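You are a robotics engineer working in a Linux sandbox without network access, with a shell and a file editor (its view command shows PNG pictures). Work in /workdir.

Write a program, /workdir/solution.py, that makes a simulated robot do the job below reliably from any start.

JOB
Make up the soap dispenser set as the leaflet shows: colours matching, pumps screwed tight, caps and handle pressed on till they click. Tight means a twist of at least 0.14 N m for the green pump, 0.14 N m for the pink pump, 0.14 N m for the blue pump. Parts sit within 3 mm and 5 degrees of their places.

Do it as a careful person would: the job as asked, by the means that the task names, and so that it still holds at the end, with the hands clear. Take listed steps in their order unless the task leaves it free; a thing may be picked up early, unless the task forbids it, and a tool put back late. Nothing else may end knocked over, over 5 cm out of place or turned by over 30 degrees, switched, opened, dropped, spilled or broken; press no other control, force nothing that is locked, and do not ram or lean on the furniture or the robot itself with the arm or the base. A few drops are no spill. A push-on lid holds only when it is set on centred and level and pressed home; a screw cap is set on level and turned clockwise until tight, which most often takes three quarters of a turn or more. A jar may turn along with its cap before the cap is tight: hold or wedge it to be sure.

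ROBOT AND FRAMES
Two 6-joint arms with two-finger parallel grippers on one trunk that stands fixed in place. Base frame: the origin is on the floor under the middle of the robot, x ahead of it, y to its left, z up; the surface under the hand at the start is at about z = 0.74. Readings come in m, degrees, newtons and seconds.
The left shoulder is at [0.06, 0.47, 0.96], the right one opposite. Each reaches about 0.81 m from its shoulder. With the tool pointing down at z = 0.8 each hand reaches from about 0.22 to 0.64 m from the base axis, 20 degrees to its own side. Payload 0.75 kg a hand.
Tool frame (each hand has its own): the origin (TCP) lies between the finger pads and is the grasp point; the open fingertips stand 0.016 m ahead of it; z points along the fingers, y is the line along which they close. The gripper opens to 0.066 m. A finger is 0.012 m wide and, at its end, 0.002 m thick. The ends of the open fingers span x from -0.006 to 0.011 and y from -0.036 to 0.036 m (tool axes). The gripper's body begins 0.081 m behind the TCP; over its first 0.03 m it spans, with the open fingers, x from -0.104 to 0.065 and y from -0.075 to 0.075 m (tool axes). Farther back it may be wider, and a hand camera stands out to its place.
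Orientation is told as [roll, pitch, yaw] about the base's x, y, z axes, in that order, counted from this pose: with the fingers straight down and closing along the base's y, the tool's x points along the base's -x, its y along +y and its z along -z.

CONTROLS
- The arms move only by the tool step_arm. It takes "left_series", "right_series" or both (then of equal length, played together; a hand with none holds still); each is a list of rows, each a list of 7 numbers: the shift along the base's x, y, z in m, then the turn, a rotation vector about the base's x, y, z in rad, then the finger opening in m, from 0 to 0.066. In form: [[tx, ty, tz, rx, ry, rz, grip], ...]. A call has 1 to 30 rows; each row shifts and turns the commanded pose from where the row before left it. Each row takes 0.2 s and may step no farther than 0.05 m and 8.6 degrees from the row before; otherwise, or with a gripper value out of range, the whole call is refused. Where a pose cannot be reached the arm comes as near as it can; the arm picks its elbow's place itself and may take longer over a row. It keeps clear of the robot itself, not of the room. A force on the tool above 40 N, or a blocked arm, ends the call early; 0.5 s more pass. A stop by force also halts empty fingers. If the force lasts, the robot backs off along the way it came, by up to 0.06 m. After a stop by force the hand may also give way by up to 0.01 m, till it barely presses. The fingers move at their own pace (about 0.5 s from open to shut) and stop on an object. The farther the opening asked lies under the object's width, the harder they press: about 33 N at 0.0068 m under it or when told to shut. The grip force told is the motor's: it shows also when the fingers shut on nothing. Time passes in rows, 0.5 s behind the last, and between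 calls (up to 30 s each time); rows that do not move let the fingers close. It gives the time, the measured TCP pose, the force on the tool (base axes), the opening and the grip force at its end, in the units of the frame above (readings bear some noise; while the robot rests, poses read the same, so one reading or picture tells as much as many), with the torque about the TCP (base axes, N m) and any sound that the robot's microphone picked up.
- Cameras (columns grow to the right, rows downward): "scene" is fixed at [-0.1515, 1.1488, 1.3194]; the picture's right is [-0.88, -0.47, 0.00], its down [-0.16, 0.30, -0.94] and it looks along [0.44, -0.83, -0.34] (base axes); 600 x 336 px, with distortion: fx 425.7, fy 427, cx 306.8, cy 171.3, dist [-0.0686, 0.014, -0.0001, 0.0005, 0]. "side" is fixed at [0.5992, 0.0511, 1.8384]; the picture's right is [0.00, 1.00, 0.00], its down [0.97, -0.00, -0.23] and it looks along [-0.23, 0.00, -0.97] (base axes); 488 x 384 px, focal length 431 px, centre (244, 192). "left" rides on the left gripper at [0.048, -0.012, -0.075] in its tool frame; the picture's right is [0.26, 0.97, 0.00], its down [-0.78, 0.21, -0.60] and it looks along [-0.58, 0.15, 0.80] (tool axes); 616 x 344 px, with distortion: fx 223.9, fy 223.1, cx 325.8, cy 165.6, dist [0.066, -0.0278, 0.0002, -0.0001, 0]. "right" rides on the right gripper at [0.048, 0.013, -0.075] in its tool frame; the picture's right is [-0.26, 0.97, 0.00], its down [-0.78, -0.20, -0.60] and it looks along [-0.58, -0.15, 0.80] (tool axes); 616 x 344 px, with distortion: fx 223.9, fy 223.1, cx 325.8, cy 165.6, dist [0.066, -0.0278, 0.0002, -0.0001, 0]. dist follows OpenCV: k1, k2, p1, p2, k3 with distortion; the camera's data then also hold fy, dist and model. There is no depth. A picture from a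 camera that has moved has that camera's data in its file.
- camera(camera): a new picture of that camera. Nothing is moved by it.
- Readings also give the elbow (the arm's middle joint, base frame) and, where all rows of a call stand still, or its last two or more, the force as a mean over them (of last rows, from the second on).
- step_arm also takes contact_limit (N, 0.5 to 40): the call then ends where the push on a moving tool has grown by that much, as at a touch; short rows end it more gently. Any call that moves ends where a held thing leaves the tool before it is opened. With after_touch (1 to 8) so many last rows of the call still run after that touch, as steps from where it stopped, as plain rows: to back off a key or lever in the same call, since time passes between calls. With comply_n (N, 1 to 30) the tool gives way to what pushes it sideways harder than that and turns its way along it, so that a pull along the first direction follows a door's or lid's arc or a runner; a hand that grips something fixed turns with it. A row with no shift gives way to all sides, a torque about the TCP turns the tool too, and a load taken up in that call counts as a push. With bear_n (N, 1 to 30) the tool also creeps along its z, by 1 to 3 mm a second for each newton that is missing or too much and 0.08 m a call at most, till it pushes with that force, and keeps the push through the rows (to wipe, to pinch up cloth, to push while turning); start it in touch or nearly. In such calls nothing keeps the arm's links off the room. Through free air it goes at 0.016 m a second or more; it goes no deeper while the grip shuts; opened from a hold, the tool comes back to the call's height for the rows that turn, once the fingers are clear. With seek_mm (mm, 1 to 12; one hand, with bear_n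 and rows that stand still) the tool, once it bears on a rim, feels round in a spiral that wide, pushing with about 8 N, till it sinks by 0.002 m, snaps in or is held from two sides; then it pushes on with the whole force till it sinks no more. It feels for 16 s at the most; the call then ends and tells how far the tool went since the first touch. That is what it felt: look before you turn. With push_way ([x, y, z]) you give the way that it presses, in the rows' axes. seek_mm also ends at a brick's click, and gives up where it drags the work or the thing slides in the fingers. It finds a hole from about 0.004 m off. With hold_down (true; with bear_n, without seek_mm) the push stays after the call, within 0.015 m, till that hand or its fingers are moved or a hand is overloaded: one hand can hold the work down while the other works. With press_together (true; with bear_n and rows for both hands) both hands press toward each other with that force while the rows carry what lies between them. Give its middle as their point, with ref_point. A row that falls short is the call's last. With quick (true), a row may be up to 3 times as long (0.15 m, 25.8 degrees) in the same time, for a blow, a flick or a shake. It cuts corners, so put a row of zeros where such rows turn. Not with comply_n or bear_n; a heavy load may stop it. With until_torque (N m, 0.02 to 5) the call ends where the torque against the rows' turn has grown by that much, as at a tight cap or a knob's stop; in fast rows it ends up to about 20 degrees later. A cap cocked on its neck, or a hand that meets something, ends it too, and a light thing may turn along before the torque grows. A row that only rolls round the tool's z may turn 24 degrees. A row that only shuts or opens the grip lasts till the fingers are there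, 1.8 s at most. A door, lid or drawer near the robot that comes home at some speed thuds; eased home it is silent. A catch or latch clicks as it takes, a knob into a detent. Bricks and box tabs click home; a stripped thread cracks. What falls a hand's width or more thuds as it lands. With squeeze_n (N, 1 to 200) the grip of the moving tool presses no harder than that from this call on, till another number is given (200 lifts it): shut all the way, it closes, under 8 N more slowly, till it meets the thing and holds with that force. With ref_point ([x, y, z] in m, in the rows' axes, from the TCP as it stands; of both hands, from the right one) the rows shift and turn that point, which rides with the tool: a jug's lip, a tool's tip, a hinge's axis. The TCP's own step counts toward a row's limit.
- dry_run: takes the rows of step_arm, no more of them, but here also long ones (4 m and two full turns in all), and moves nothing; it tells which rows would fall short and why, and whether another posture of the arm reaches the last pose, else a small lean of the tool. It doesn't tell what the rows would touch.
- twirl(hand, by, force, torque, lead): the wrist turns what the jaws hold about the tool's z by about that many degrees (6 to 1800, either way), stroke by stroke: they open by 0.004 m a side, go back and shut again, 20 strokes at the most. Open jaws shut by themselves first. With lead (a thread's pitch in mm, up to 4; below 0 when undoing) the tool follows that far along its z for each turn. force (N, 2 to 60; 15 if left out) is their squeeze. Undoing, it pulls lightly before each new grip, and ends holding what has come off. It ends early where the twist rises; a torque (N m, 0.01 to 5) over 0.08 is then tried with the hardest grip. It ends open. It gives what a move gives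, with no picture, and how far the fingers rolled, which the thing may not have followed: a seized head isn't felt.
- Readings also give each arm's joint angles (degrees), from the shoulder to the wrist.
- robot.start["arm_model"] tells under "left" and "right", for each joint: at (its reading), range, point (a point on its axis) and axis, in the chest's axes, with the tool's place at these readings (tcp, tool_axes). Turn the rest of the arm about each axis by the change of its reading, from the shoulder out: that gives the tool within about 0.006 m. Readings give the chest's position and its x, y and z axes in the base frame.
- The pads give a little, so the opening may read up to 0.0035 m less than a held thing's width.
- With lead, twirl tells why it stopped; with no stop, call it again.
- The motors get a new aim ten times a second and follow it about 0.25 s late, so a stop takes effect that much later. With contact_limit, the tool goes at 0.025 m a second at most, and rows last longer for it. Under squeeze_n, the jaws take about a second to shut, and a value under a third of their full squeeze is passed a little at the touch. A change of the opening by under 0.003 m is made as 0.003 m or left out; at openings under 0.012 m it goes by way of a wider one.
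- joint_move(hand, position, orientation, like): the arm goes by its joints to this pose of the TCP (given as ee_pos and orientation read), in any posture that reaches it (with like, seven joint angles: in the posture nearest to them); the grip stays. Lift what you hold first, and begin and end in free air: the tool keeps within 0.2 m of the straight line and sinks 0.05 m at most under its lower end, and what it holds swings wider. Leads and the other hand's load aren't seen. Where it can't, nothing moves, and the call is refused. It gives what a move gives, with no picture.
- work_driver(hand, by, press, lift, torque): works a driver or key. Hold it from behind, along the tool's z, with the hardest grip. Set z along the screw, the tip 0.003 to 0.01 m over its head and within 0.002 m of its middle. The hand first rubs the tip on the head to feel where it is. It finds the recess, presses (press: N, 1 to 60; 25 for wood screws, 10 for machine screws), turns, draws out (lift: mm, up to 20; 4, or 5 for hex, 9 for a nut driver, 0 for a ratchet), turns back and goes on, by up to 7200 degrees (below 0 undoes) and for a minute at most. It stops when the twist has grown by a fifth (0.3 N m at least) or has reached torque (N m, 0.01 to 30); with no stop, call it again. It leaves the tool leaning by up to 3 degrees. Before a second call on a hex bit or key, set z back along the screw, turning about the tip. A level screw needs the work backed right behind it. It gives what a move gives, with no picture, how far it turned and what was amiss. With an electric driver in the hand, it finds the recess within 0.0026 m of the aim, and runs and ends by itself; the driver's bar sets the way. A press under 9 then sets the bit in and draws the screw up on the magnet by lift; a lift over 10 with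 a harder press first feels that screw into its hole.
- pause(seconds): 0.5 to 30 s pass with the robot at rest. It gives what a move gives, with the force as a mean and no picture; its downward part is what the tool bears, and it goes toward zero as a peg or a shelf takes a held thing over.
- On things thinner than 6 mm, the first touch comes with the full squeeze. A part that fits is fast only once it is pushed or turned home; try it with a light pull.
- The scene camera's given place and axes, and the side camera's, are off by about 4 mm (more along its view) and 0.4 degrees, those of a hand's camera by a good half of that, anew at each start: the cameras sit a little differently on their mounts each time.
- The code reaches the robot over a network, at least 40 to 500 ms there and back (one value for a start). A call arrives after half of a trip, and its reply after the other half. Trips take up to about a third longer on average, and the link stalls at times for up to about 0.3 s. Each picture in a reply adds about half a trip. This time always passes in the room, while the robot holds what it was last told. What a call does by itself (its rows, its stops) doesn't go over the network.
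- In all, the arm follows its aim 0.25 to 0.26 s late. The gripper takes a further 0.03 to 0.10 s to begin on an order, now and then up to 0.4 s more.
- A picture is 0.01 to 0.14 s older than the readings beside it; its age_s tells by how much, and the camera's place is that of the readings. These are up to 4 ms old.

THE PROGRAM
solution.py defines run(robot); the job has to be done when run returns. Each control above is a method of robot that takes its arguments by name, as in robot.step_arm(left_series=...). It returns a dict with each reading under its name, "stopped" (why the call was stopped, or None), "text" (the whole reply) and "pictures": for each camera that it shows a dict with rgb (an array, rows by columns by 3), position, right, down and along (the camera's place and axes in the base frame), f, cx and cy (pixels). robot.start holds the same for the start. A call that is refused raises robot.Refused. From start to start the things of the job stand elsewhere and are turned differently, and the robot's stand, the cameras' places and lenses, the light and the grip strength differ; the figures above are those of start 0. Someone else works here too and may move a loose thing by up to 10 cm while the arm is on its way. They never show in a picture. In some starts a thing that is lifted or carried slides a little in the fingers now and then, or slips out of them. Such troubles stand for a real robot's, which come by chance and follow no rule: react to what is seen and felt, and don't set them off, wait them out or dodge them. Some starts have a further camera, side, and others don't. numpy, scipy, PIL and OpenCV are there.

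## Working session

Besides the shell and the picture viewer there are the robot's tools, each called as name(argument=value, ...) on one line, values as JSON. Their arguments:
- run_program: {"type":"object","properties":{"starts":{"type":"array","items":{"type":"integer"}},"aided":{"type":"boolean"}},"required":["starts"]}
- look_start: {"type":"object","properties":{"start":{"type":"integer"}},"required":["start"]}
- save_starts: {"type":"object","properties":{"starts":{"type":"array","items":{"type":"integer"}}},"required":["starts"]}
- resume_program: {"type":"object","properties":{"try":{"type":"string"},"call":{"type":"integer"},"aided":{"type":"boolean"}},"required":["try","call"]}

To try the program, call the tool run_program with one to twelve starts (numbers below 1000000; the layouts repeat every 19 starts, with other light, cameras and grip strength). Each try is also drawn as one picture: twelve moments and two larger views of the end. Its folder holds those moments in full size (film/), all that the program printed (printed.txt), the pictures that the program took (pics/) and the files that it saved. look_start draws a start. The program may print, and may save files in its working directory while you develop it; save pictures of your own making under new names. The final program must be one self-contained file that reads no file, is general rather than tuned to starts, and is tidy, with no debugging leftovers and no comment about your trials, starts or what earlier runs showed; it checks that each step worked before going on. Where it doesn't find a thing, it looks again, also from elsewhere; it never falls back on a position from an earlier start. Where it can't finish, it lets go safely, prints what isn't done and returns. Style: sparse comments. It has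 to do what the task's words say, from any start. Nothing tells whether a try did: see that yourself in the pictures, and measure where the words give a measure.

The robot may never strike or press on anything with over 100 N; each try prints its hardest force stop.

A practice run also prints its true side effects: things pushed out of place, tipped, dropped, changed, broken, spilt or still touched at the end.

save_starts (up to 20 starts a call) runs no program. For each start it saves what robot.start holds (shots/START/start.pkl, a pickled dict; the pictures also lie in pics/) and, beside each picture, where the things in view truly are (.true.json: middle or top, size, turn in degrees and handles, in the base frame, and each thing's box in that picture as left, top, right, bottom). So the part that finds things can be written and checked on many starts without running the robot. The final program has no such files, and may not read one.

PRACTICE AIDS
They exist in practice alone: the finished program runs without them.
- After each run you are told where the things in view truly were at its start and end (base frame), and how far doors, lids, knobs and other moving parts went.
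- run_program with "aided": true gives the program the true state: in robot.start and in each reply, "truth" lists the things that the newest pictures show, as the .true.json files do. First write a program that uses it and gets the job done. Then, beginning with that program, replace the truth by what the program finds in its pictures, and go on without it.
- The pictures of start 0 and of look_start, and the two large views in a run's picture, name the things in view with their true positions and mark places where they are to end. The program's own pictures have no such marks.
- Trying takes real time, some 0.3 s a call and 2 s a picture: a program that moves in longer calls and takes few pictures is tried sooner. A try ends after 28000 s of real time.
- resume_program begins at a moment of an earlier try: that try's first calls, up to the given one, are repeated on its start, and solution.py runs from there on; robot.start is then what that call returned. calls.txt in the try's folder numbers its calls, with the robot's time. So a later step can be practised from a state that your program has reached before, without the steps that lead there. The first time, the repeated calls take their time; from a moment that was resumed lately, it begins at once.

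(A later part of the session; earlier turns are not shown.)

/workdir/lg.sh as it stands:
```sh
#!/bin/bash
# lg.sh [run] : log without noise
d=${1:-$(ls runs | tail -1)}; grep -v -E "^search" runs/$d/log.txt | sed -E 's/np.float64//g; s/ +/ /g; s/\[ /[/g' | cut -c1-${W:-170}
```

```bash
cd /workdir && cat dev/p9_job.py
```

```text
# ---------------------------------------------------------------- finding

HEADINGS = np.arange(24) * 15 * DEG
# Survey views: the point looked at (y toward the hand's own side), heading and tilt.
SURVEYS = [[(0.44, 0.06, -30, 0), (0.64, 0.22, -5, 6), (0.4, 0.33, 0, 0)],
           [(0.32, 0.1, -50, -5), (0.5, 0.36, 60, 0), (0.52, 0.5, 0, 0)]]


def well_seen(seen, thing, share=0.5):
    due, met = seen[thing]
    return met >= max(share * thing.typical * due, 8)


class Finder(Mover):
    """Takes the hands' cameras to where they are needed."""

    def __init__(self, world):
        super().__init__(world)
        self.missing, self.shots = {}, []

    def visit(self, hand, T, opening=None):
        """Travel, after sending the other hand home if it is in the way."""
        q = hand.solve(T)
        if q is not None and self.clearance(hand, [q], [], sinks=(0, -0.04))[0] > 0.04:
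            with suppress(Trouble):
                return self.travel(hand, T, opening)
        self.park(self.other(hand))
        self.travel(hand, T, opening)

    def survey(self):
        world, shots = self.world, []
        fresh = world.belief.x.copy(), world.belief.P.copy()
        for hand in world.hands:
            self.park(hand)
        for views in SURVEYS:
            for hand in world.hands:
                for x, y, yaw, tilt in views:
                    target = np.array([x, hand.sign * y, 0.75])
                    self.travel(hand, self.gaze(hand, target, 0.44, hand.sign * yaw * DEG, tilt * DEG))
                    shots.append(world.shoot(hand))
            if world.take_stock(shots):
                break
            for thing in world.things:
                thing.forget()
            world.belief.x, world.belief.P = fresh
        else:
            raise Trouble("the board with the carrier was not found")
        for thing in (*world.bottles.values(), *world.caps.values()):
            self.scout(thing, shots)

    def look(self, *hands):
        """Take pictures, update the belief and note the loose parts that are not where they were."""
        self.shots = [self.world.shoot(hand) for hand in hands]
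        seen = self.world.fit(self.shots)
        for thing, (due, met) in seen.items():
            least = 0.55 * (due > 60) if thing is self.world.carrier else 0.25 * (due > 24) * (thing.kind != "ticket")
            if thing.parent is self.world.board and met < least * due:
                dbg('MISSING', thing.name)  # DBG
                self.missing[thing] = [thing.place()]
        if self.world.carrier in self.missing:
            raise Trouble("the carrier has been moved")
        return seen

    def find_missing(self):
        for thing, guesses in list(self.missing.items()):
            self.scout(thing, self.shots, guesses)
            dbg_truth(self.world, thing)  # DBG
            del self.missing[thing]

    def visible(self, view, camera, points, placed):
        eye = camera[:3, 3]
        _, depth = cast(placed, eye, unit(points - eye))
        in_view = sample(cv2.erode(view.clear, np.ones((17, 17))), view.project(camera, points))
        return (depth > norm(points - eye) - 5 * MM) * in_view

    def scout(self, thing, shots, guesses=()):
        """Look for a part, each time from where most of the unseen ground shows, and first round the guessed poses."""
        world = self.world
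        grid = np.mgrid[-0.13:0.3:0.03, -0.6:0.6:0.03, 0.02:0.03].reshape(3, -1).T
        odds = np.where(np.abs(grid - (0.075, 0, 0)) < (0.18, 0.45, 1), 1, 0.2).min(1)
        spots = apply(world.board.place(), grid)
        odds = 0.01 * odds + sum(np.exp(-(norm(spots[:, :2] - T[:2, 3]) / 0.12) ** 2) for T in guesses)
        for _ in range(10):
            if any(world.locate(thing, shots[-count:], guesses) for count in (12, 2)[:(len(shots) + 1) // 2]):
                return
            thing.forget()
            placed, options = world.placed(), []
            unseen = odds * 0.15 ** sum(self.visible(shot.view, shot.camera, spots, placed) for shot in shots)
            for spot in self.random.choice(spots, 150, p=unseen / unseen.sum()):
                hand = world.hands[int(spot[1] < self.random.normal(0, 0.08))]
                T = self.gaze(hand, spot, *self.random.uniform((0.3, -2, -0.4), (0.45, 2, 0.6)))
                if T[2, 3] > 0.99 and not self.held(hand) and hand.solve(T, 4 * DEG) is not None:
                    options.append((unseen @ self.visible(hand.open_view, T @ hand.mount, spots, placed), hand, T))
            for _, hand, T in sorted(options, key=lambda option: -option[0])[:6]:
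                try:
                    self.visit(hand, T, OPEN)
                except Trouble:
                    continue
                shots.append(world.shoot(hand))
                world.fit(shots[-1:])
                break
        raise Trouble(f"the {thing.name} was not found")

    def watch(self, hand, targets, sink=0.0):
        """Bring a free hand's camera to where it sees the targets from the side, clear of the other's way down."""
        other, obstacles, options = self.other(hand), self.obstacles(hand), []
        gap = other.width / 2 / MM
        fingers = [Box("none", (-12, 14), (s * gap, s * (gap + 14)), (-76, 14)) for s in (1, -1)]
        placed = self.world.placed() + [(None, box, other.place() @ box.place) for box in fingers]
        middle = targets.mean(0)
        views = itertools.product((0.2, 0.25, 0.31, 0.38), HEADINGS, (25 * DEG, 42 * DEG))
        for T in [hand.place()] + [self.gaze(hand, middle, *view) for view in views]:
            q, camera = hand.solve(T, 3 * DEG), T @ hand.mount
            if q is not None and self.clearance(hand, [q], obstacles, OPEN, sinks=(0, sink))[0] > 0.035:
                share = self.visible(hand.open_view, camera, targets, placed).mean()
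                way, sight = self.length(q, hand.q), camera[:3, 3] - middle
                options.append((norm(sight) + 0.1 * unit(sight)[2] - 0.5 * share + 0.05 * way + 0.02 * (way > MM), T))
        for _, T in sorted(options, key=lambda option: option[0])[:4]:
            with suppress(Trouble):
                return self.travel(hand, T, OPEN)


# ---------------------------------------------------------------- picking and carrying

# How far a part is drawn up from where it stands, and from how high over its seat it is let down.
LIFT = {"bottle": 0.04, "pump": 0.088, "cap": 0.04, "ticket": 0.025, "handle": 0.04}
HOVER = {"bottle": 0.045, "pump": 0.108, "cap": 0.05, "ticket": 0.035, "handle": 0.045}
TURNS = [turn(EZ, angle) for angle in HEADINGS]
# The tool's pose in the part's own frame, how thick the part is there, and how wide the jaws come.
Grasp = namedtuple("Grasp", "tool thick wide")
Family = namedtuple("Family", "cost grasps")


def grasp(spot, thick, yaw, tilt, roll=0):
    """From millimetres and degrees. The fingertips reach down to the spot and no lower."""
    axes = facing(yaw * DEG, tilt * DEG)
    pinch = pose(-EZ * ((FINGER[0][:4] - PINCH) @ axes[2]).min(), axes)
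    tool = pose(np.array(spot) * MM, about_y(roll * DEG)) @ pinch @ pose(-PINCH)
    return Grasp(tool, thick * MM, min((thick + 21) * MM, OPEN))


def grasp_families(kind):
    """Grasps that differ only by the part's symmetry, with their cost, the cheapest first."""
    if kind == "ticket":
        return [Family(tilt, [grasp((0, side * 25, 32.5), 3, -side * 90, tilt)]) for tilt in range(9, 46, 3) for side in (1, -1)]
    if kind == "handle":
        return ([Family(tilt, [grasp((0, 0, 168), 17.6, yaw, tilt)]) for tilt in range(0, 49, 8) for yaw in (90, -90)]
                + [Family(80 + abs(tilt), [grasp((-side * 6.3, 0, 180.5), 17.6, yaw, tilt, side * 90)])
                   for tilt in (0, 15, -15, 30, -30, 45) for yaw in (90, -90) for side in (1, -1)])
    tilts = (0, 5, 12, 22, 30, -15, 38, 45, 52, -28, 60, 75, -45, 90, 105, 120, 135) + (150, -135) * (kind == "cap")
    places = {"bottle": [(0, 95.5, 33.6), (140, 55, 49.4)], "pump": [(0, 3.7, 40.6)], "cap": [(0, 12, 35.6)]}[kind]
    return [Family(cost + max(tilt, -2 * tilt), [grasp((0, 0, height), thick, yaw, tilt) for yaw in HEADINGS / DEG])
            for cost, height, thick in places for tilt in tilts]


def give(thing):
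    """How a part moves as it is gripped: for the sake of reach, the ticket is tipped toward the robot in its stand."""
    return pose(EX * 2 * MM, about_y(-7 * DEG)) if thing.kind == "ticket" else pose()


def leading_corner(G):
    """The ticket's lower corner that is farther from the grasp G."""
    return -np.sign(G[1, 3]) * 34.8 * MM * EY


def attitude(thing, G):
    """How a part in the grasp G is turned to be set in: the ticket corner first, a round one with the jaws along y."""
    if thing.kind == "ticket":
        angle = np.clip(np.pi - lean(G) - 12 * DEG, 12 * DEG, 24 * DEG)
        return pose(leading_corner(G)) @ turn(EX, np.sign(G[1, 3]) * angle) @ pose(-leading_corner(G))
    return turn(EZ, np.arctan2(G[0, 1], G[1, 1]) if thing.kind in ROUND else 0)


class Handler(Finder):
    """Chooses grasps, picks parts up, carries them and sets them down."""

    def __init__(self, world):
        super().__init__(world)
        self.taken_from = {}

    def ease(self, hand, start, T, obstacles, width, strict=True):
        """How awkward it is to come straight from start to T; infinite where it cannot be done."""
        postures = []
        for share in (1, 1 / 3, 0):
            postures.append(hand.solve(T + share * (start - T), 2.5 * DEG * strict))
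            if postures[-1] is None or np.abs(postures[0] - postures[-1]).max() > 60 * DEG:
                return np.inf
        room = self.clearance(hand, postures, obstacles, width, sinks=()).min() / MM
        if room < (0 if strict else -4):
            return np.inf
        bend = min(q[2] for q in postures) / DEG
        wrist = np.abs(postures[-1][[3, 5]]).sum() / DEG
        return 2 * max(0, 10 - room) + 8 * max(0, 3 - room) + 0.6 * max(0, 58 - bend) + 2 * max(0, 36 - bend) + 0.05 * wrist

    def way_out(self, hand, thing, now, grip, obstacles):
        """Whether the hand can take the part away from now upward, or back along its fingers."""
        T, cargo = raised(now @ grip.tool, LIFT[thing.kind]), apply(inv(grip.tool), thing.skin)
        for way in (EZ, unit(EZ - T[:3, 2]), -T[:3, 2]):
            postures = [hand.solve(pose(way * far) @ T) for far in np.arange(1, 9) * 0.015]
            postures = [q for q in postures if q is not None]
            if len(postures) > 2 and self.clearance(hand, postures, obstacles, grip.wide, cargo, ()).min() > 7 * MM:
                return True
        return False

    def grasps(self, thing, now):
        """For each family and hand, the easiest grasp that gets the part away from now, with both costs."""
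        itself, now = [(solid, now @ solid.place) for solid in thing.solids], now @ give(thing)
        for family, hand in itertools.product(grasp_families(thing.kind), self.world.hands):
            around, costs = self.obstacles(hand, [thing]), []
            for grip in family.grasps:
                T = now @ grip.tool
                costs.append(60 * abs(T[2, 1]) + self.ease(hand, drawn_back(T, LIFT[thing.kind]), T, around + itself, grip.wide))
            for index in np.argsort(costs)[:np.isfinite(costs).sum()]:
                if self.way_out(hand, thing, now, family.grasps[index], around):
                    yield family.cost, family.cost + costs[index], hand, family.grasps[index]
                    break

    def plan(self, thing, grasps, goals):
        """The hand and grasp that take the part to one of the goals most easily, or None."""
        best, choice = np.inf, None
        for least, cost, hand, grip in grasps:
            if least >= best:
                break
            around = self.obstacles(hand, [thing])
            for goal in goals if cost < best else []:
                T = goal @ attitude(thing, grip.tool) @ grip.tool
                total = cost + self.ease(hand, raised(T, HOVER[thing.kind]), T, around, grip.thick * 1.2)
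                if total < best:
                    best, choice = total, (hand, grip)
        if choice: dbg('plan', thing.name, round(best), choice[0].side, 'tilt', round(180 - lean(choice[1].tool) / DEG), 'body' * (choice[1].thick > .045))  # DBG
        return choice

    def stands(self, thing):
        """Places on the board to set a part down; each lists the poses that come to the same."""
        world, board = self.world, self.world.board.place()
        around = [(solid, inv(T) @ board) for owner, solid, T in world.placed() if owner is not thing and solid.stuff != "board"]

        def room(points):
            return np.min([solid.distance(apply(T, points)) for solid, T in around], 0)

        if thing.kind == "ticket":
            return [[pose(np.r_[TICKET_STAND, 0] * MM)]]
        if thing.kind == "pump":
            spots = np.array([(RACK_X, y, RACK_TOP) for y in RACK_Y]) * MM
            return [[pose(spot) @ T for T in TURNS] for spot in spots[room(spots + EZ * 0.025) > 0.02]]
        spots = np.mgrid[-0.06:0.2:0.015, -0.4:0.4:0.015, 0:1].reshape(3, -1).T
        far = np.max([norm(apply(board, spots) - hand.chain.shoulder) for hand in world.hands], 0)
        lying = pose(-EX * thing.skin[:, 2].max() / 2) @ RESTS[thing.kind][0][0]
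        if thing.kind == "handle":
            poses = np.array([pose(spot) @ T @ lying for spot in spots[::5] for T in TURNS[::6]])
            points = np.array([apply(T, thing.skin) for T in poses])
            on_board = world.board.solids[0].distance(points * (1, 1, 0) - world.board.solids[0].place[:3, 3]).max(1) < MM
            merit = np.minimum(room(points).min(1) * on_board, 0.04) - 0.02 * norm(poses[:, :3, 3] - thing.local[:3, 3])
            return [[poses[index]] for index in np.argsort(-merit)[:60] if merit[index] > 0.008]
        chosen, free = [], room(spots + EZ * 0.025) > 0.055
        for index in np.argsort(far):
            if free[index] and all(norm(spots[index] - spot) > 0.12 for spot in chosen):
                chosen.append(spots[index])
        return ([[pose(spot) @ T for T in TURNS] for spot in chosen[:5]]
                + [[pose(spot) @ T @ lying @ roll for roll in TURNS[::12]] for spot in chosen[:4] for T in TURNS[::3]])

    def set_down(self, hand, thing, stand):
        board = self.world.board
        goal = self.carry(hand, thing, board, stand)
        self.align(hand, thing, raised(goal, LIFT[thing.kind]), 1.5 * MM)
        self.line(hand, self.tool_for(hand, thing, raised(goal, -2 * MM)), 4 * MM)
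        self.release(hand, thing, board)
        self.world.lay(thing, inv(board.place()) @ goal, 3)

    def stage(self, thing, goals):
        """Shift a part to a place from which a hand can take it to one of the goals, or clear the way to it."""
        world, handle = self.world, self.world.handle
        grasps = list(self.grasps(thing, thing.place()))
        for stand in self.stands(thing):
            stops = [world.board.place() @ T for T in stand]
            if self.plan(thing, grasps, stops) and self.plan(thing, self.grasps(thing, stops[0]), goals):
                return self.set_down(self.pick(thing, stops), thing, stand)
        upright = handle.parent is world.board and lean(handle.place()) < 45 * DEG
        if thing is handle or not upright or norm((thing.place() - handle.place())[:2, 3]) > 0.22:
            raise Trouble(f"no hand can bring the {thing.name} to its place")
        self.stage(handle, [raised(world.carrier.place() @ T, FLOOR) for T in TURNS[::12]])

    def pick(self, thing, goals):
        """Take a part with a grasp that suits one of the goals, and lift it. Returns the hand."""
        higher = 0.0
        for attempt in range(7):
            self.find_missing()
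            choice = self.plan(thing, self.grasps(thing, thing.place()), goals)
            if not choice:
                self.stage(thing, goals)
                continue
            hand, (G, thick, wide) = choice
            self.visit(hand, drawn_back(thing.place() @ give(thing) @ G, min(LIFT[thing.kind], 0.036)), wide)
            thing.loosen(spread((1.5, 1.5, 0), 0), pose(thing.place()[:3, 3]))
            share = 0.85 if thing.kind == "cap" and not attempt else 0.5
            if not well_seen(self.look(hand), thing, share) and thing.kind != "ticket":
                self.missing[thing] = [thing.place()]
            dbg_truth(self.world, thing)  # DBG
            if self.missing:
                continue
            T = raised(thing.place() @ give(thing) @ G, higher)
            self.settle(hand, drawn_back(T, 0.016), 2.5 * MM, PINCH, 2)
            self.settle(hand, T, MM, PINCH, 6)
            hand.grip(0)
            dbg('gripped', thing.name, hand.width, hand.reading('gripper_force'), between(T, hand.place()) / spread(1, 1))  # DBG
            if not max(thick - 5.5 * MM, 0.7 * MM) < hand.width < thick + 2 * MM:
                higher += 1.5 * MM * np.sign(hand.width - thick)
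                hand.grip(wide)
                self.withdraw(hand, 0.04)
                self.missing[thing], self.shots = [thing.place()], []
                continue
            self.taken_from[thing] = thing.place()
            thing.attach(hand)
            thing.local = thing.local @ give(thing)
            thing.local[1, 3] -= apply(thing.local @ G, PINCH)[1]
            thing.loosen(spread(0.6, 1), hand.place() @ pose(PINCH))
            self.line(hand, raised(T, LIFT[thing.kind]))
            self.check_hold(hand)
            return hand
        raise Trouble(f"the {thing.name} could not be gripped")

    def check_hold(self, hand):
        thing = self.held(hand)
        if thing and hand.width < 0.7 * MM:
            parent, seat = self.world.seat(thing)
            self.missing[thing], self.shots = [thing.place(), self.taken_from[thing], parent.place() @ seat], []
            thing.forget()
            raise Trouble(f"the {thing.name} slipped out of the hand")

    def carry(self, hand, thing, parent, poses):
        """Bring the held part over the handiest of these poses on the parent; returns that pose as measured there."""
        G, around, hover = inv(thing.place()) @ hand.place(), self.obstacles(hand), HOVER[thing.kind]
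        poses = poses @ attitude(thing, G)
        costs = [self.ease(hand, raised(T, hover), T, around, hand.width * 1.25, False) for T in parent.place() @ poses @ G]
        local = poses[np.argmin(costs)]
        self.visit(hand, raised(parent.place() @ local @ G, hover))
        foot = thing.skin[thing.skin[:, 2] < 10 * MM]
        self.watch(self.other(hand), np.vstack([apply(T, foot) for T in (thing.place(), raised(thing.place(), -hover / 2))]), hover)
        self.measure(hand, thing, 2.5, 4)
        return parent.place() @ local

    def measure(self, hand, thing, shift, angle):
        """See how the part sits in the fingers; it may have slid by so many millimetres and degrees."""
        self.check_hold(hand)
        self.stir()
        sway = np.array([0.15, 1, 0.12] if thing.kind == "ticket" else [0.5, 1, 0.5])
        thing.loosen(spread((shift, 0.2, shift), angle * sway), hand.place() @ pose(PINCH))
        if not well_seen(self.look(*self.world.hands), thing):
            thing.loosen(spread((6, 0.5, 6), 10 * sway), hand.place() @ pose(PINCH))
            self.world.fit(self.shots, (1, 1, 0.8, 0.6, 0.45, 0.3, 0.2, 0.1, 0))
        dbg_truth(self.world, thing, self.world.carrier)  # DBG

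    def stir(self):
        """The carrier stands loose, and the bottles have play in it."""
        carrier = self.world.carrier
        carrier.loosen(spread((2, 2, 0), (0, 0, 0.8)))
        for bottle in self.world.bottles.values():
            if bottle.parent is carrier:
                bottle.put(carrier, bottle.local, spread((0.25, 0.25, 0.1), (0.2, 0.2, 0)))

    def tool_for(self, hand, thing, T):
        """The tool pose that brings the held part to T."""
        return T @ inv(thing.place()) @ hand.place()

    def align(self, hand, thing, T, tolerance, point=np.zeros(3)):
        self.settle(hand, self.tool_for(hand, thing, T), tolerance, apply(inv(hand.place()) @ thing.place(), point))

    def withdraw(self, hand, rise):
        self.line(hand, self.within_reach(hand, (raised if self.held(hand) else drawn_back)(hand.place(), rise)))

    def release(self, hand, thing, parent, rise=0.04):
        hand.relax()
        thing.attach(parent)
        hand.grip(hand.width + 9 * MM)
        self.withdraw(hand, rise)
        thing.loosen(spread(1.5, 2))
```

```bash
cd /workdir && cat dev/p9z_steps.py
```

```text
# ---------------------------------------------------------------- the job

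BOSS, STROKE = 31.5 * MM, 330 * DEG
LABEL_HALF, AZIMUTHS = 57 * DEG, np.arange(180) * 2 * DEG
# The ticket goes in leaning toward the robot, since the fingers find no room beside the bottles.
SLANTS = [pose(np.array([0.3, 0, 3.5]) * MM) @ turn(EY, -angle * DEG) for angle in (7, 9)]


class Job(Handler):
    """The steps of the leaflet. Each can be begun again after any Trouble."""

    def __init__(self, world):
        super().__init__(world)
        self.dither, self.clicks = np.zeros(3), 0

    def bring(self, thing, poses):
        """Get a part over one of these poses, given in its seat's frame. Returns the hand and that pose."""
        parent, seat = self.world.seat(thing)
        poses = [seat @ T for T in poses]
        goals = [parent.place() @ T for T in poses]
        self.empty_hands(thing)
        hand = thing.parent if thing.parent in self.world.hands else self.pick(thing, goals)
        self.clicks = self.world.link.clicks
        return hand, pose(self.dither) @ self.carry(hand, thing, parent, poses)

    def enter(self, hand, thing, T, point=np.zeros(3), touching=False):
        """Lower the held part past T, where a point of it may catch on a rim; if it does, rub till it slips in."""
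        self.line(hand, self.tool_for(hand, thing, raised(T, -5 * MM)), 2.5 * MM, touching)
        for radius in (2.5 * MM, 4 * MM, 5.5 * MM, None):
            self.check_hold(hand)
            miss = apply(T, point) - apply(thing.place(), point)
            dbg('enter', thing.name, -miss / MM, hand.reading('wrist_force'))  # DBG
            if miss[2] > 2.3 * MM:
                return
            if radius:
                hand.rub(apply(inv(hand.place()) @ thing.place(), point), np.r_[0.8 * miss[:2], -1.5 * MM], radius)
        self.back_off(hand, thing)

    def lower(self, hand, thing, T, slack):
        """Bring the held part on to T, or back off if it stays higher than the slack."""
        self.line(hand, self.tool_for(hand, thing, T), 2.5 * MM, True)
        self.check_hold(hand)
        dbg('lower', thing.name, (thing.place() - T)[:3, 3] / MM, hand.reading('wrist_force'))  # DBG
        if thing.place()[2, 3] - T[2, 3] > slack:
            self.back_off(hand, thing)

    def back_off(self, hand, thing):
        parent, seat = self.world.seat(thing)
        hand.relax()
        rise = (parent.place() @ seat - thing.place())[2, 3] + 0.8 * HOVER[thing.kind]
        self.withdraw(hand, max(rise, 5 * MM))
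        raise Trouble(f"the {thing.name} does not go in")

    def confirm(self, thing, *hands):
        """See that a part stands on its seat."""
        parent, seat = self.world.seat(thing)
        seat = seat @ turn(EZ, heading(inv(parent.place()) @ thing.place()) * (thing.kind == "pump"))
        self.stir()
        thing.put(parent, seat, spread((0.3, 0.3, 3), (1, 1, 0)))
        seen = self.look(*hands)
        height = (thing.place() - parent.place() @ seat)[2, 3]
        dbg('confirm', thing.name, seen[thing], round(height / MM, 1)); dbg_truth(self.world, thing, self.world.carrier)  # DBG
        if not well_seen(seen, thing) or abs(height) > 2.5 * MM:
            return False
        thing.put(parent, seat, spread((0.1, 0.1, 0.3), (0.2, 0.2, 0)))
        return True

    def insist(self, thing, hand):
        """Confirm a part, from two sides if need be; one that is not home counts as loose again."""
        if self.confirm(thing, hand):
            return
        self.withdraw(hand, 0.03)
        self.watch(self.other(hand), apply(thing.place(), thing.skin))
        if not self.confirm(thing, *self.world.hands):
            thing.attach(self.world.board)
            thing.loosen(spread(5, 8))
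            if not well_seen(self.world.fit(self.shots), thing):
                self.missing[thing] = [thing.place()]
            raise Trouble(f"the {thing.name} is not in its place")

    def fit_bottle(self, bottle):
        hand, goal = self.bring(bottle, TURNS)
        self.align(hand, bottle, raised(goal, HOLE_DEPTH + 4 * MM), 0.9 * MM)
        self.enter(hand, bottle, raised(goal, HOLE_DEPTH - 6 * MM))
        self.lower(hand, bottle, raised(goal, -2 * MM), 9 * MM)
        self.release(hand, bottle, self.world.board, 0.03)
        self.insist(bottle, hand)

    def fit_pump(self, pump):
        bottle, seat = self.world.seat(pump)
        if pump.parent is not bottle:
            hand, goal = self.bring(pump, TURNS)
            self.align(hand, pump, raised(goal, 0.097), 3.5 * MM, EZ * -77 * MM)
            self.align(hand, pump, raised(goal, 0.036), 2.5 * MM)
            local = inv(bottle.place()) @ goal
            self.measure(hand, pump, 1, 2)
            goal = bottle.place() @ local
            self.align(hand, pump, raised(goal, 0.017), 0.8 * MM)
            self.enter(hand, pump, raised(goal, 12.5 * MM))
            self.lower(hand, pump, raised(goal, -2 * MM), THREAD + 6 * MM)
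            self.release(hand, pump, bottle, 0.055)
            pump.put(bottle, raised(seat, THREAD) @ turn(EZ, heading(pump.local)), spread((0.3, 0.3, 1.5), (0.5, 0.5, 0)))
        hand = min(self.world.hands, key=lambda hand: norm(apply(hand.base(), hand.chain.shoulder) - pump.place()[:3, 3]))
        self.visit(hand, self.over_boss(hand, pump, -STROKE / 2, 0.042), 0.05)
        sweep = [np.r_[hand.q[:5], roll] for roll in HEADINGS]
        if self.clearance(hand, sweep, []).min() < 0.06:
            self.park(self.other(hand))
        self.stir()
        self.look(hand)
        for angle in (STROKE, STROKE, 130 * DEG):
            self.turn_pump(hand, pump, -STROKE / 2, angle, 16)
            tight = angle < STROKE and self.tighten(hand, pump)
            self.leave_boss(hand, 0.011 if angle == STROKE else 0.044)
        if not self.confirm(pump, hand) or not tight:
            raise Trouble(f"the {pump.name} is not tight")
        self.face_label(hand, pump)

    def over_boss(self, hand, pump, roll, height):
        """Upright, with the fingertips this high over the collar and the last joint at roll."""
        point = pump.place()[:3, 3] + EZ * (COLLAR + 5 * MM + height)
        x, y, _ = point - hand.chain.shoulder
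        yaw = np.arctan2(y, x) - roll - hand.belief.x[hand.joint_slots][5]
        return self.within_reach(hand, pose(point, facing(yaw)) @ pose(-PINCH))

    def turn_pump(self, hand, pump, roll, angle, newtons):
        """One stroke. The jaws hold the boss, so that the fingertips can bear on the collar below it."""
        hand.opening = 0.046
        if abs(roll - hand.q[5]) > 5 * DEG:
            hand.spin(roll - hand.q[5], 22 * DEG)
        for height in (1.5 * MM, 3.5 * MM, 0, 5.5 * MM):
            self.settle(hand, self.over_boss(hand, pump, roll, height + 1.5 * MM), 1.1 * MM, PINCH, 6)
            hand.grip(0)
            dbg('boss', hand.width, (apply(hand.place(), PINCH) - pump.place()[:3, 3]) / MM)  # DBG
            if abs(hand.width - BOSS) < 3.5 * MM:
                break
            self.leave_boss(hand)
        else:
            raise Trouble(f"the {pump.name} could not be gripped")
        if newtons:
            hand.push(newtons)
        hand.spin(angle, 12 * DEG, True, force=-EZ * newtons)
        pump.local = pump.local @ turn(EZ, -angle)
        pump.local[2, 3] = max(PUMP_SEAT, pump.local[2, 3] - THREAD * abs(angle) / (720 * DEG))
        dbg('turned', (apply(hand.place(), PINCH) - pump.place()[:3, 3]) / MM, hand.reading('wrist_force'), dbg_rel(self.world, pump))  # DBG

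    def leave_boss(self, hand, rise=0.011):
        hand.relax()
        hand.grip(0.046)
        self.withdraw(hand, rise)

    def tighten(self, hand, pump):
        """Press the bottle down and cant it in its hole so that it sticks, and turn till the twist stops the hand."""
        carrier, upright, stops = self.world.carrier.place(), hand.q, 0
        homeward = carrier[:3, 1] * (1 if (inv(carrier) @ self.world.board.place())[1, 3] > 0 else -1)
        pivot = pose(apply(pump.parent.place(), EZ * HOLE_DEPTH / 2))
        for side in (homeward, -homeward):
            canted = hand.solve(pivot @ turn(np.cross(EZ, side), 2 * DEG) @ inv(pivot) @ hand.place(), 3 * DEG)
            if canted is not None and (canted[2] > 45 * DEG or side[1] * hand.sign > 0):
                break
        else:
            side, canted = hand.sign * carrier[:3, 1], upright
        force = 7 * side - 28 * EZ
        while stops < 2 and hand.q[5] < STROKE / 2 - 25 * DEG:
            hand.push(28)
            hand.follow(np.linspace(hand.goal, np.r_[canted[:5], hand.goal[5]], 4)[1:], True, force=force)
            hand.spin(min(60 * DEG, STROKE / 2 - hand.q[5]), 3 * DEG, True, force=force, rest=0, until_torque=0.25)
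            stops += "torque" in str(hand.link.read["stopped"])
            dbg('wedge', bool(hand.link.read["stopped"]), hand.q[5] // DEG, dbg_rel(self.world, pump))  # DBG
        pump.local = pump.local @ turn(EZ, upright[5] - hand.q[5])
        hand.follow(np.linspace(hand.q, np.r_[upright[:5], hand.q[5]], 4), True)
        return stops > 0

    def label_votes(self, hand, pump, yaw):
        """Look at the bottle. For each azimuth: above zero where the label shows, below where the bare bottle does."""
        bottle, out = pump.parent, np.c_[np.cos(AZIMUTHS), np.sin(AZIMUTHS), 0 * AZIMUTHS]
        T = pose(pump.place()[:3, 3] + EZ * 0.07, facing(heading(bottle.place()) + yaw)) @ pose(EX * 0.06 - PINCH)
        self.visit(hand, self.within_reach(hand, T), OPEN)
        self.stir()
        self.look(hand)
        view, camera = self.shots[0].view, self.shots[0].camera
        points = apply(bottle.place(), out * 24.7 * MM + np.linspace(50, 70, 5)[:, None, None] * EZ * MM).reshape(-1, 3)
        toward = out[:, :2] @ unit(apply(inv(bottle.place()), camera[:3, 3])[:2]) > np.cos(45 * DEG)
        bare = sample(view.masks[bottle.colour], view.project(camera, points))
        votes = (1 - 2 * bare) * self.visible(view, camera, points, self.world.placed())
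        dbg('votes', ''.join('#+ -.'[int(np.clip(2.5 - 2.5 * v, 0, 4))] for v in (toward * votes.reshape(5, -1).mean(0))[40:141]))  # DBG
        return toward * votes.reshape(5, -1).mean(0)

    def face_label(self, hand, pump):
        """Look for an edge of the label from the front left and right, and turn the label to the front."""
        covers = np.abs(wrap(AZIMUTHS[:, None] - AZIMUTHS)) < LABEL_HALF
        for _ in range(5):
            score = np.zeros(len(AZIMUTHS))
            for side in (hand.sign, -hand.sign):
                score += covers @ self.label_votes(hand, pump, -side * 45 * DEG)
                odds = np.exp(score - score.max())
                middle = np.angle(odds * covers[odds.argmax()] @ np.exp(1j * AZIMUTHS))
                doubt = np.sqrt(odds @ wrap(AZIMUTHS - middle) ** 2 / odds.sum())
                dbg('label', round(wrap(middle - np.pi) / DEG), round(doubt / DEG), dbg_rel(self.world, pump))  # DBG
                if doubt < 6 * DEG:
                    break
            angle = wrap(middle - np.pi)
            if abs(angle) < 3.5 * DEG:
                return
            angle += 2 * np.pi * (angle < STROKE - 2 * np.pi)
            roll = np.clip(hand.q[5], -STROKE / 2 - min(angle, 0), STROKE / 2 - max(angle, 0))
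            self.visit(hand, self.over_boss(hand, pump, roll, 0.042), 0.05)
            self.turn_pump(hand, pump, roll, angle, 0)
            self.leave_boss(hand, 0.044)
        print(f"The label of the {pump.parent.name} may not face the front.")

    def press(self, hand, forces):
        """Push down ever harder till the part clicks; tells whether it has."""
        for newtons in forces:
            if self.world.link.clicks == self.clicks:
                hand.push(newtons)
                dbg('press', newtons, hand.place()[:3, 3] / MM, hand.reading('wrist_force'), hand.width)  # DBG
        return self.world.link.clicks > self.clicks

    def press_top(self, thing):
        """Press a part that stands in place home with the fingertips."""
        top = apply(thing.place(), EZ * thing.skin[:, 2].max())
        hand = min(self.world.hands, key=lambda hand: norm(hand.chain.shoulder - top))
        T = pose(top + EZ * 5 * MM, facing(heading(self.world.carrier.place()) - hand.sign * 90 * DEG)) @ pose(-PINCH)
        self.visit(hand, self.within_reach(hand, raised(T, 0.025)), thing.solids[0].radius)
        self.settle(hand, self.within_reach(hand, raised(T, 5 * MM)), MM, PINCH)
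        self.line(hand, raised(hand.place(), -10 * MM), 2.5 * MM)
        clicked = self.press(hand, (12, 20, 26, 31))
        hand.relax()
        self.withdraw(hand, 0.03)
        hand.grip(OPEN)
        return hand, clicked

    def snap_on(self, hand, thing):
        clicked = self.press(hand, (9, 16, 22, 27) if abs(hand.place()[2, 1]) < 0.5 else ())
        self.release(hand, thing, self.world.board)
        if not clicked:
            self.stir()
            self.look(*self.world.hands)
            hand, clicked = self.press_top(thing)
        if not clicked:
            raise Trouble(f"the {thing.name} has not clicked home")
        if not self.confirm(thing, hand):
            thing.put(*self.world.seat(thing), spread(0.3, 0.3))

    def fit_cap(self, cap):
        hand, goal = self.bring(cap, TURNS)
        past_nozzle = pose(self.world.pumps[cap.colour].place()[:3, 0] * -2.3 * MM) @ goal
        self.align(hand, cap, raised(past_nozzle, 0.037), 0.9 * MM)
        self.enter(hand, cap, raised(past_nozzle, 0.03))
        self.lower(hand, cap, raised(goal, 0.013), 7 * MM)
        self.enter(hand, cap, raised(goal, 7.3 * MM))
        self.snap_on(hand, cap)

    def fit_ticket(self, ticket):
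        """One corner goes into the slot and on to its end; let go, the ticket then drops in."""
        carrier, seat = self.world.seat(ticket)
        hand, goal = self.bring(ticket, SLANTS)
        corner = leading_corner(inv(ticket.place()) @ hand.place())
        onward = carrier.place()[:3, :3] @ unit(corner)
        short = pose(-7 * MM * onward) @ goal
        self.align(hand, ticket, pose((-2 * MM, 0, 0.03)) @ short, np.array([2, 4]) * MM, corner)
        self.align(hand, ticket, raised(short, 14 * MM), np.array([0.7, 3]) * MM, corner)
        self.enter(hand, ticket, raised(short, 10 * MM), corner)
        self.lower(hand, ticket, raised(short, MM), 5 * MM)
        self.lower(hand, ticket, pose(2 * MM * onward) @ goal, 5 * MM)
        self.measure(hand, ticket, 0.7, 3)
        near, far = apply(inv(carrier.place() @ seat) @ ticket.place(), [corner, -corner])
        dbg('corners', near / MM, far / MM)  # DBG
        if near[2] > SLOT_DEPTH - 3 * MM or abs(near[0]) > 3 * MM or abs(far[0]) > 5 * MM:
            self.back_off(hand, ticket)
        ticket.attach(self.world.board)
        hand.grip(7 * MM)
        self.line(hand, pose(goal[:3, 2] * (0.03, 0, 0.03)) @ hand.place())
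        self.insist(ticket, self.other(hand))

    def fit_handle(self, handle):
        hand, goal = self.bring(handle, TURNS[::12])
        self.align(hand, handle, raised(goal, HOLE_DEPTH + 4 * MM), 0.8 * MM)
        self.enter(hand, handle, raised(goal, HOLE_DEPTH - 2 * MM))
        self.lower(hand, handle, raised(goal, 2 * MM), 8 * MM)
        self.snap_on(hand, handle)

    def persist(self, step, thing):
        for attempt in range(7):
            self.dither = self.random.normal(0, 0.3 * MM * max(attempt - 1, 0), 3) * (1, 1, 0)
            try:
                for hand in self.world.hands:
                    self.check_hold(hand)
                self.find_missing()
                return step(thing)
            except Trouble as trouble:
                dbg('TROUBLE', self.world.link.calls, trouble)  # DBG
                last = trouble
        raise last

    def empty_hands(self, keep=None):
        for hand in self.world.hands:
            thing = self.held(hand)
            for stand in self.stands(thing)[:8] if thing not in (None, keep) else []:
                with suppress(Trouble):
                    if self.held(hand):
                        self.set_down(hand, thing, stand)

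    def clear_hands(self):
        self.empty_hands()
        for hand in self.world.hands:
            try:
                self.park(hand)
            except Trouble as trouble:
                print(f"Not parked: {trouble}.")


def run(robot):
    world = World(Link(robot))
    job = Job(world)
    steps = ([(job.fit_bottle, bottle) for bottle in world.bottles.values()]
             + [(job.fit_pump, pump) for pump in world.pumps.values()]
             + [(job.fit_cap, cap) for cap in world.caps.values()]
             + [(job.fit_ticket, world.ticket), (job.fit_handle, world.handle)])
    try:
        job.survey()
        while steps:
            dbg_save(job, steps[0][1].name)  # DBG
            job.persist(*steps[0])
            del steps[0]
        print("The set is made up.")
    except Trouble as trouble:
        print(f"Stopped: {trouble}. Not done: {', '.join(thing.name for _, thing in steps)}.")
    job.clear_hands()
```

```bash
cd /workdir && cat tt.py lo.sh off.py; ls runs | tail -20; grep -n "TROUBLE\|CHECKPOINT\|  ! " runs/027_start45/log.txt | cut -c1-200
```

```text
# tt.py run a b name... : truth per call
import pickle,sys,numpy as np
run,a,b,*names=sys.argv[1:]
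f=open(f'runs/{run}/trace.pkl','rb')
while 1:
    try: n,name,args,rep=pickle.load(f)
    except EOFError: break
    if n>int(b): break
    if n>=int(a):
        tr={t['name']:t for t in rep.get('truth') or []}; s='left' if 'left_series' in args else 'right'
        print(n,s[0] if name=='step_arm' else name[:3],*( [rep[s+'_ee_pos'],rep[s+'_wrist_force'],rep[s+'_width']] if name=='step_arm' else []),*[(np.round(np.array(t['centre'])*1000).astype(int).tolist(),t['tilt'],round(t['yaw'])) for k in names for nm,t in tr.items() if k in nm],rep.get('heard') or '')
#!/bin/bash
# lo.sh run : compact log (last settle only)
W=${W:-150} ./lg.sh $1 | grep -v -E "truth carrier|^fit|^travel|torque grew" | sed -E 's/np.int64//g' | awk '/settle/{l=$0;n++;next}{if(l){print n l; l="";n=0}; print}'
import os; os.environ['DBGLOG']='/tmp/dbg.txt'
from lib import *
import lib
def load(p): return lib.dbg_load(None,p)
def shots(m,run):
    w=m.world; f=open(f'runs/{run}/trace.pkl','rb')
    while 1:
        try: n,name,args,rep=pickle.load(f)
        except EOFError: return
        w.link.read.update(rep); w.link.calls=n
        if name=='camera':
            h=w.hands[args['camera']=='right']; yield Shot(h,rep['pictures'][h.side],w.hands),{t['name']:t for t in rep.get('truth') or []}
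021_start1
022_start1
023_start1
024_start1
025_start0
025_start12
025_start3
025_start8
026_start25
026_start26
026_start28
026_start36
027_start39
027_start40
027_start42
027_start43
027_start44
027_start45
027_start47
027_start84
28:CHECKPOINT green bottle 14 time 40.3 14:08:53
61:CHECKPOINT pink bottle 41 time 105.4 14:11:00
94:CHECKPOINT blue bottle 69 time 170.3 14:13:52
127:CHECKPOINT green pump 99 time 242.4 14:16:21
217:CHECKPOINT pink pump 193 time 441.3 14:23:16
292:CHECKPOINT blue pump 277 time 635.8 14:29:21
374:CHECKPOINT green cap 369 time 848.1 14:35:11
404:   ! 396 ['heard: snap']
410:CHECKPOINT pink cap 400 time 908.6 14:36:18
412:   ! 401 ['heard: thud, thud, thud, thud']
443:   ! 420 ['heard: snap']
449:CHECKPOINT blue cap 424 time 952.9 14:37:09
473:   ! 443 ['heard: snap']
479:CHECKPOINT ticket 447 time 995.4 14:37:56
517:CHECKPOINT handle 475 time 1059.7 14:39:20
546:   ! 502 ['heard: snap']
```

```bash
cd /workdir && sed -n 374,416p runs/027_start45/log.txt | cut -c1-220; python3 tt.py 027_start45 385 403 "green" | cut -c1-240
```

```text
CHECKPOINT green cap 369 time 848.1 14:35:11
plan green cap 15 right tilt 12 
travel right 2 24 [ 399.61 -473.55  815.59] [-2.01  0.79 -2.   -0.06  0.04  0.52]
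fit 371 ['r'] boar:66/116 grca:116/116
  truth green cap true [ -10. -402.   18.] tilt 0 yaw 134.0 est-true [-0.4 -0.1  0.6] lean 0.0
   settle [  2.   -1.2 -17.8   0.1  -0.   -0.5]
   settle [-0.2 -0.3 -3.3  0.   0.  -0.3]
   settle [ 0.1  0.9  0.5  0.2 -0.1  0.5]
   settle [  0.1   0.9 -15.5   0.2  -0.1   0.5]
   settle [ 0.2 -0.2 -3.4  0.1  0.1 -0.3]
   settle [ 2.2  0.4  1.  -0.4 -0.5  0.6]
   settle [-0.4  0.2  1.2 -0.3  0.2  0.1]
gripped green cap 0.032 31.9 [ 0.86 -0.1  -1.13  0.42 -0.29 -0.25]
travel right 3 37 [410.85 -13.07 943.61] [ 2.44 -1.41 -0.42  0.12 -0.11  0.13]
travel left 1 30 [492.31  98.87 988.9 ] [ 2.66  1.4   0.32  0.3  -0.15  0.17]
fit 384 ['l', 'r'] boar:151/194 carr:42/47 tick:17/41 hand:65/71 grbo:51/59 pibo:28/28 blbo:14/14 grpu:65/68 pipu:47/60 blpu:26/28 grca:66/81 pica:19/19 blca:72/73
  truth green cap true [ -0.  59. 181.] tilt 1 yaw 180.0 est-true [ 0.3 -1.   0.5] lean 4.4
  truth carrier true [-9.  2. 17.] tilt 0 yaw -91.0 est-true [-0.3 -0.3 -0. ] lean 0.0
   settle [ -0.6   2.9 -10.9  -2.4  -3.7  -0.4]
   settle [ 0.2  1.2  0.4  0.5 -0.3 -0.3]
   settle [ 0.1  1.   0.5  0.5 -0.3 -0.3]
   settle [ 0.   1.   1.4  0.5 -0.4  0.4]
   settle [-1.6 -0.8  1.   0.3  0.2 -0.2]
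   settle [ 0.  -0.1  2.6  0.6  0.2  0.2]
   settle [-0.2 -1.3 -4.1  0.5  0.2  0.2]
   settle [ 0.1 -2.4 -1.5  0.5  0.1 -0.4]
   settle [ 0.7  0.   0.3  0.7 -0.8  0. ]
enter green cap [ 1.47  0.32 -2.98] [ 6.2  9.3 -0.7]
lower green cap [0.32 0.22 3.53] [ 5.4  7.4 -0.3]
enter green cap [-0.6  -0.2  -4.49] [-2.8 -3.5  3.2]
   ! 396 ['heard: snap']
press 9 [407.89 -12.49 894.51] [-3.6 -1.8 11.6] 0.0343
fit 400 ['r'] boar:85/125 carr:15/18 tick:19/26 hand:82/105 grbo:7/38 pibo:11/18 grpu:2/7 pipu:27/35 grca:13/79 blca:42/42
confirm green cap (np.int64(79), np.int64(13)) 1.3
  truth green cap true [ -3.  63. 161.] tilt 10 yaw 179.0 est-true [  2.   -3.7 -26. ] lean 0.7
  truth carrier true [-8.  2. 17.] tilt 0 yaw -91.0 est-true [-0.9  0.1  0. ] lean 0.0
CHECKPOINT pink cap 400 time 908.6 14:36:18
plan pink cap 9 right tilt 0 
   ! 401 ['heard: thud, thud, thud, thud']
travel right 3 25 [ 586.   -371.5   814.19] [-0.03 -1.85 -0.93 -0.15  0.25 -0.09]
fit 402 ['r'] boar:86/116 pica:75/100
  truth pink cap true [ 173. -298.   18.] tilt 0 yaw 56.0 est-true [ 0.6 -0.3  0.5] lean 0.0
search pink cap [(0.44, 174.0, -299.0, 18.0, 90), (0.44, 177.0, -300.0, 18.0, 90), (0.44, 175.0, -297.0, 18.0, 90)]
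385 r [0.4068, -0.0117, 0.9312] [-3.8, -6.0, -0.3] 0.032 ([408, -10, 808], 0, -94) ([408, -10, 834], 0, 168) ([409, -9, 919], 4, 180) 
386 r [0.4069, -0.0115, 0.9311] [-1.9, -4.0, 0.0] 0.032 ([408, -10, 808], 0, -94) ([408, -10, 834], 0, 168) ([409, -9, 919], 4, 180) 
387 r [0.4071, -0.0114, 0.9302] [-4.4, -8.1, -2.0] 0.032 ([408, -10, 808], 0, -94) ([408, -10, 834], 0, 168) ([409, -9, 918], 4, 179) 
388 r [0.4084, -0.0098, 0.9306] [2.0, 3.4, 1.6] 0.032 ([408, -10, 808], 0, -94) ([408, -10, 834], 0, 168) ([410, -7, 918], 4, 180) 
389 r [0.4068, -0.0103, 0.929] [2.9, 4.0, 1.0] 0.032 ([408, -10, 808], 0, -94) ([408, -10, 834], 0, 168) ([408, -8, 917], 4, 179) 
390 r [0.407, -0.0092, 0.9357] [-4.3, -6.1, -2.1] 0.0343 ([408, -10, 808], 0, -94) ([408, -10, 834], 0, 168) ([409, -6, 924], 4, 179) 
391 r [0.4068, -0.0081, 0.9331] [-2.8, -2.6, 0.1] 0.0343 ([408, -10, 808], 0, -94) ([408, -10, 834], 0, 168) ([409, -5, 921], 4, 180) 
392 r [0.4066, -0.0104, 0.9314] [-4.4, -6.6, -0.9] 0.0343 ([408, -10, 808], 0, -94) ([408, -10, 834], 0, 168) ([409, -8, 919], 4, 180) 
393 r [0.4083, -0.0104, 0.9216] [6.2, 9.3, -0.7] 0.0343 ([408, -10, 808], 0, -94) ([408, -10, 834], 0, 168) ([410, -8, 910], 4, 179) 
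394 r [0.4066, -0.0127, 0.9111] [5.4, 7.4, -0.3] 0.0343 ([408, -10, 808], 0, -94) ([408, -10, 834], 0, 168) ([408, -10, 899], 4, 179) 
395 r [0.4058, -0.013, 0.8974] [-2.8, -3.5, 3.2] 0.0343 ([408, -10, 808], 0, -94) ([408, -11, 834], 0, 168) ([407, -10, 885], 4, 179) 
396 r [0.4049, -0.0123, 0.896] [-3.6, -1.8, 11.6] 0.0343 ([408, -10, 808], 1, -94) ([408, -10, 834], 1, 168) ([406, -10, 884], 3, 179) snap
397 r [0.4051, -0.01, 0.896] [0.1, 0.5, 2.9] 0.0343 ([409, -9, 809], 2, -95) ([408, -8, 834], 2, 168) ([407, -7, 884], 2, 179) 
398 r [0.4046, -0.0104, 0.896] [-2.2, -3.1, 0.0] 0.0432 ([410, -10, 808], 0, -95) ([410, -10, 834], 0, 168) ([410, -9, 884], 0, 179) 
399 r [0.4053, -0.0117, 0.9382] [0.7, 0.9, -3.3] 0.0432 ([417, -16, 836], 10, -95) ([414, -13, 861], 10, 168) ([407, -7, 910], 10, 179) 
400 cam ([417, -16, 836], 10, -95) ([414, -13, 861], 10, 168) ([407, -7, 910], 10, 179) 
401 r [0.5837, -0.371, 0.8134] [-1.1, -0.9, 1.2] 0.0563 ([344, -184, 25], 90, -41) ([327, -203, 25], 90, 139) ([294, -241, 25], 90, 139) thud, thud, thud, thud
402 cam ([344, -184, 25], 90, -41) ([327, -203, 25], 90, 139) ([294, -241, 25], 90, 139) 
403 r [0.5839, -0.3689, 0.815] [4.0, 0.6, -2.3] 0.0563 ([344, -184, 25], 90, -41) ([327, -203, 25], 90, 139) ([294, -241, 25], 90, 139) 
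```

```bash
cd /workdir && grep -n "TROUBLE\|CHECKPOINT\|  ! " runs/027_start44/log.txt | cut -c1-230
```

```text
38:CHECKPOINT green bottle 14 time 40.2 14:10:51
70:CHECKPOINT pink bottle 40 time 106.9 14:13:02
121:CHECKPOINT blue bottle 85 time 222.4 14:16:54
148:CHECKPOINT green pump 108 time 286.4 14:19:07
216:   ! 184 ['stopped in row 4 (right hand): the force on the tool passed its limit at 41 N (the readings are from after the stop); the commanded pose is now the measured one']
277:TROUBLE 256 the green pump could not be gripped
326:   ! 322 ['stopped in row 4 (right hand): the force on the tool passed its limit at 40 N (the readings are from after the stop); the commanded pose is now the measured one']
377:TROUBLE 380 the green pump could not be gripped
408:TROUBLE 423 the green pump could not be gripped
441:TROUBLE 467 the green pump could not be gripped
478:   ! 514 ['stopped in row 4 (right hand): the force on the tool passed its limit at 42 N (the readings are from after the stop); the commanded pose is now the measured one']
521:CHECKPOINT pink pump 560 time 1103.8 14:41:53
614:CHECKPOINT blue pump 663 time 1307.5 14:47:15
684:   ! 736 ['stopped in row 4 (right hand): the force on the tool passed its limit at 41 N (the readings are from after the stop); the commanded pose is now the measured one']
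705:TROUBLE 767 the blue pump could not be gripped
763:   ! 826 ['stopped in row 4 (right hand): the force on the tool passed its limit at 44 N (the readings are from after the stop); the commanded pose is now the measured one']
820:CHECKPOINT green cap 890 time 1723.8 14:56:41
853:   ! 911 ['heard: snap']
859:CHECKPOINT pink cap 915 time 1775.9 14:57:56
894:   ! 938 ['heard: snap']
900:CHECKPOINT blue cap 942 time 1831.0 14:59:28
923:   ! 960 ['heard: snap']
929:CHECKPOINT ticket 964 time 1870.7 15:00:16
955:TROUBLE 987 the ticket does not go in
979:CHECKPOINT handle 1003 time 1959.3 15:02:34
1011:TROUBLE 1034 the handle does not go in
1024:TROUBLE 1046 the handle does not go in
1051:   ! 1076 ['stopped in row 3 (right hand): the force on the tool passed its limit at 41 N (the readings are from after the stop); the commanded pose is now the measured one']
1053:TROUBLE 1079 the handle has not clicked home
1099:   ! 1112 ['heard: snap']
1104:   ! 1116 ['stopped in row 6 (right hand): the force on the tool passed its limit at 41 N (the readings are from after the stop); the commanded pose is now the measured one']
```

```bash
cd /workdir && grep -h -E "^gripped .* cap|^press (9|16)" runs/027_start4[4570]/log.txt runs/027_start84/log.txt | cut -c1-100; ls runs/027_start45/ov | tr '\n' ' '
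```

```text
gripped green cap 0.0324 32.2 [-0.38  0.48 -0.1   0.2  -0.03  0.05]
press 9 [307.    36.16 895.74] [-0.1  2.4 12.3] 0.0343
gripped pink cap 0.0324 32.3 [-1.12 -1.05 -1.87 -0.05  0.26  0.15]
press 9 [306.9  -21.57 894.37] [-0.4  0.  10.3] 0.0347
gripped blue cap 0.0324 33.3 [-0.82 -0.07 -1.12 -0.17  0.18  0.29]
press 9 [307.88 -79.26 894.7 ] [1.5 2.6 9.7] 0.0343
press 16 [307.48 -79.56 893.8 ] [ 0.1  2.  14.7] 0.0343
gripped green cap 0.0328 32.5 [ 0.13 -0.47 -1.24 -0.08  0.23 -0.02]
press 9 [413.09 -64.97 892.45] [ 1.   2.6 12.1] 0.035
gripped pink cap 0.032 32.8 [-1.43  0.46 -1.56 -0.18  0.44 -0.34]
gripped blue cap 0.032 32.5 [-0.29 -0.64 -0.6  -0.19 -0.03 -0.06]
press 9 [ 408.84 -180.02  891.04] [-0.1 -0.1 11.4] 0.0343
press 9 [ 410.67 -122.65  939.91] [ 0.2 -0.5 11.2] 0.0138
press 16 [ 410.57 -122.84  939.53] [-0.1 -0.8 17.3] 0.0138
gripped green cap 0.032 31.9 [ 0.86 -0.1  -1.13  0.42 -0.29 -0.25]
press 9 [407.89 -12.49 894.51] [-3.6 -1.8 11.6] 0.0343
gripped pink cap 0.0328 32.5 [ 0.49  0.84 -0.45 -0.4  -0.05 -0.04]
press 9 [407.2  -66.78 894.3 ] [-0.8  0.1 12.1] 0.0352
gripped blue cap 0.0323 32.3 [-0.3  -0.72 -0.57  0.16  0.45 -0.39]
press 9 [ 408.67 -127.14  894.28] [-1.1  0.1 12.6] 0.0345
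press 16 [ 408.26 -127.06  893.38] [ 2.   2.9 19.1] 0.0345
press 9 [411.37 -63.65 942.94] [-4.1  4.2  8.5] 0.0165
press 16 [411.07 -63.46 942.83] [ 3.9 -3.7 18.3] 0.0165
gripped green cap 0.0333 31.8 [ 1.13  2.27  0.38 -0.2  -0.16  0.17]
press 9 [405.23  38.74 891.16] [-1.8 -1.5 10.6] 0.0352
gripped pink cap 0.0333 32.5 [-1.89 -1.1  -2.93 -0.36  0.27 -0.09]
press 9 [405.04 -21.07 892.17] [ 0.5  0.9 11.4] 0.0353
press 16 [403.56 -21.56 890.76] [ 0.1  1.7 17.8] 0.0352
gripped blue cap 0.0329 31.5 [-1.28  0.24 -0.58  0.2   0.05  0.1 ]
press 9 [403.84 -75.19 892.38] [ 4.8  4.5 13.9] 0.0353
gripped green cap 0.0325 33.2 [-0.61  0.62 -2.07  0.    0.1   0.34]
press 9 [366.37  80.95 893.52] [-0.7 -3.2  9.2] 0.0351
gripped pink cap 0.032 32.3 [ 0.67 -0.22 -0.13 -0.01 -0.1  -0.04]
press 9 [361.9   23.41 894.64] [-2.5 -3.2 10.4] 0.0343
gripped blue cap 0.032 32.0 [-0.16  0.6  -0.54  0.06 -0.44  0.35]
press 9 [357.66 -30.86 893.05] [-0.2 -0.5  9.7] 0.0343
press 16 [356.94 -29.85 891.86] [ 1.7  2.1 17.2] 0.0343
0004l.jpg 0006l.jpg 0008l.jpg 0010r.jpg 0012r.jpg 0014r.jpg 0016l.jpg 0026l.jpg 0027r.jpg 0041l.jpg 0043l.jpg 0058l.jpg 0059r.jpg 0069l.jpg 0072l.jpg 0084l.jpg 0085r.jpg 0099l.jpg 0102r.jpg 0114l.jpg 0115r.jpg 0120l.jpg 0121r.jpg 0132r.jpg 0176r.jpg 0178r.jpg 0180r.jpg 0191r.jpg 0193r.jpg 0196r.jpg 0206l.jpg 0207r.jpg 0211l.jpg 0212r.jpg 0225r.jpg 0260r.jpg 0262r.jpg 0264r.jpg 0277r.jpg 0279r.jpg 0293l.jpg 0294r.jpg 0299l.jpg 0300r.jpg 0312r.jpg 0352r.jpg 0354r.jpg 0356r.jpg 0369r.jpg 0371r.jpg 0383l.jpg 0384r.jpg 0400r.jpg 0402r.jpg 0404r.jpg 0413l.jpg 0414r.jpg 0424r.jpg 0426r.jpg 0435l.jpg 0436r.jpg 0447r.jpg 0449r.jpg 0460l.jpg 0461r.jpg 0471l.jpg 0472r.jpg 0475l.jpg 0478l.jpg 0490l.jpg 0491r.jpg 0506l.jpg 
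```

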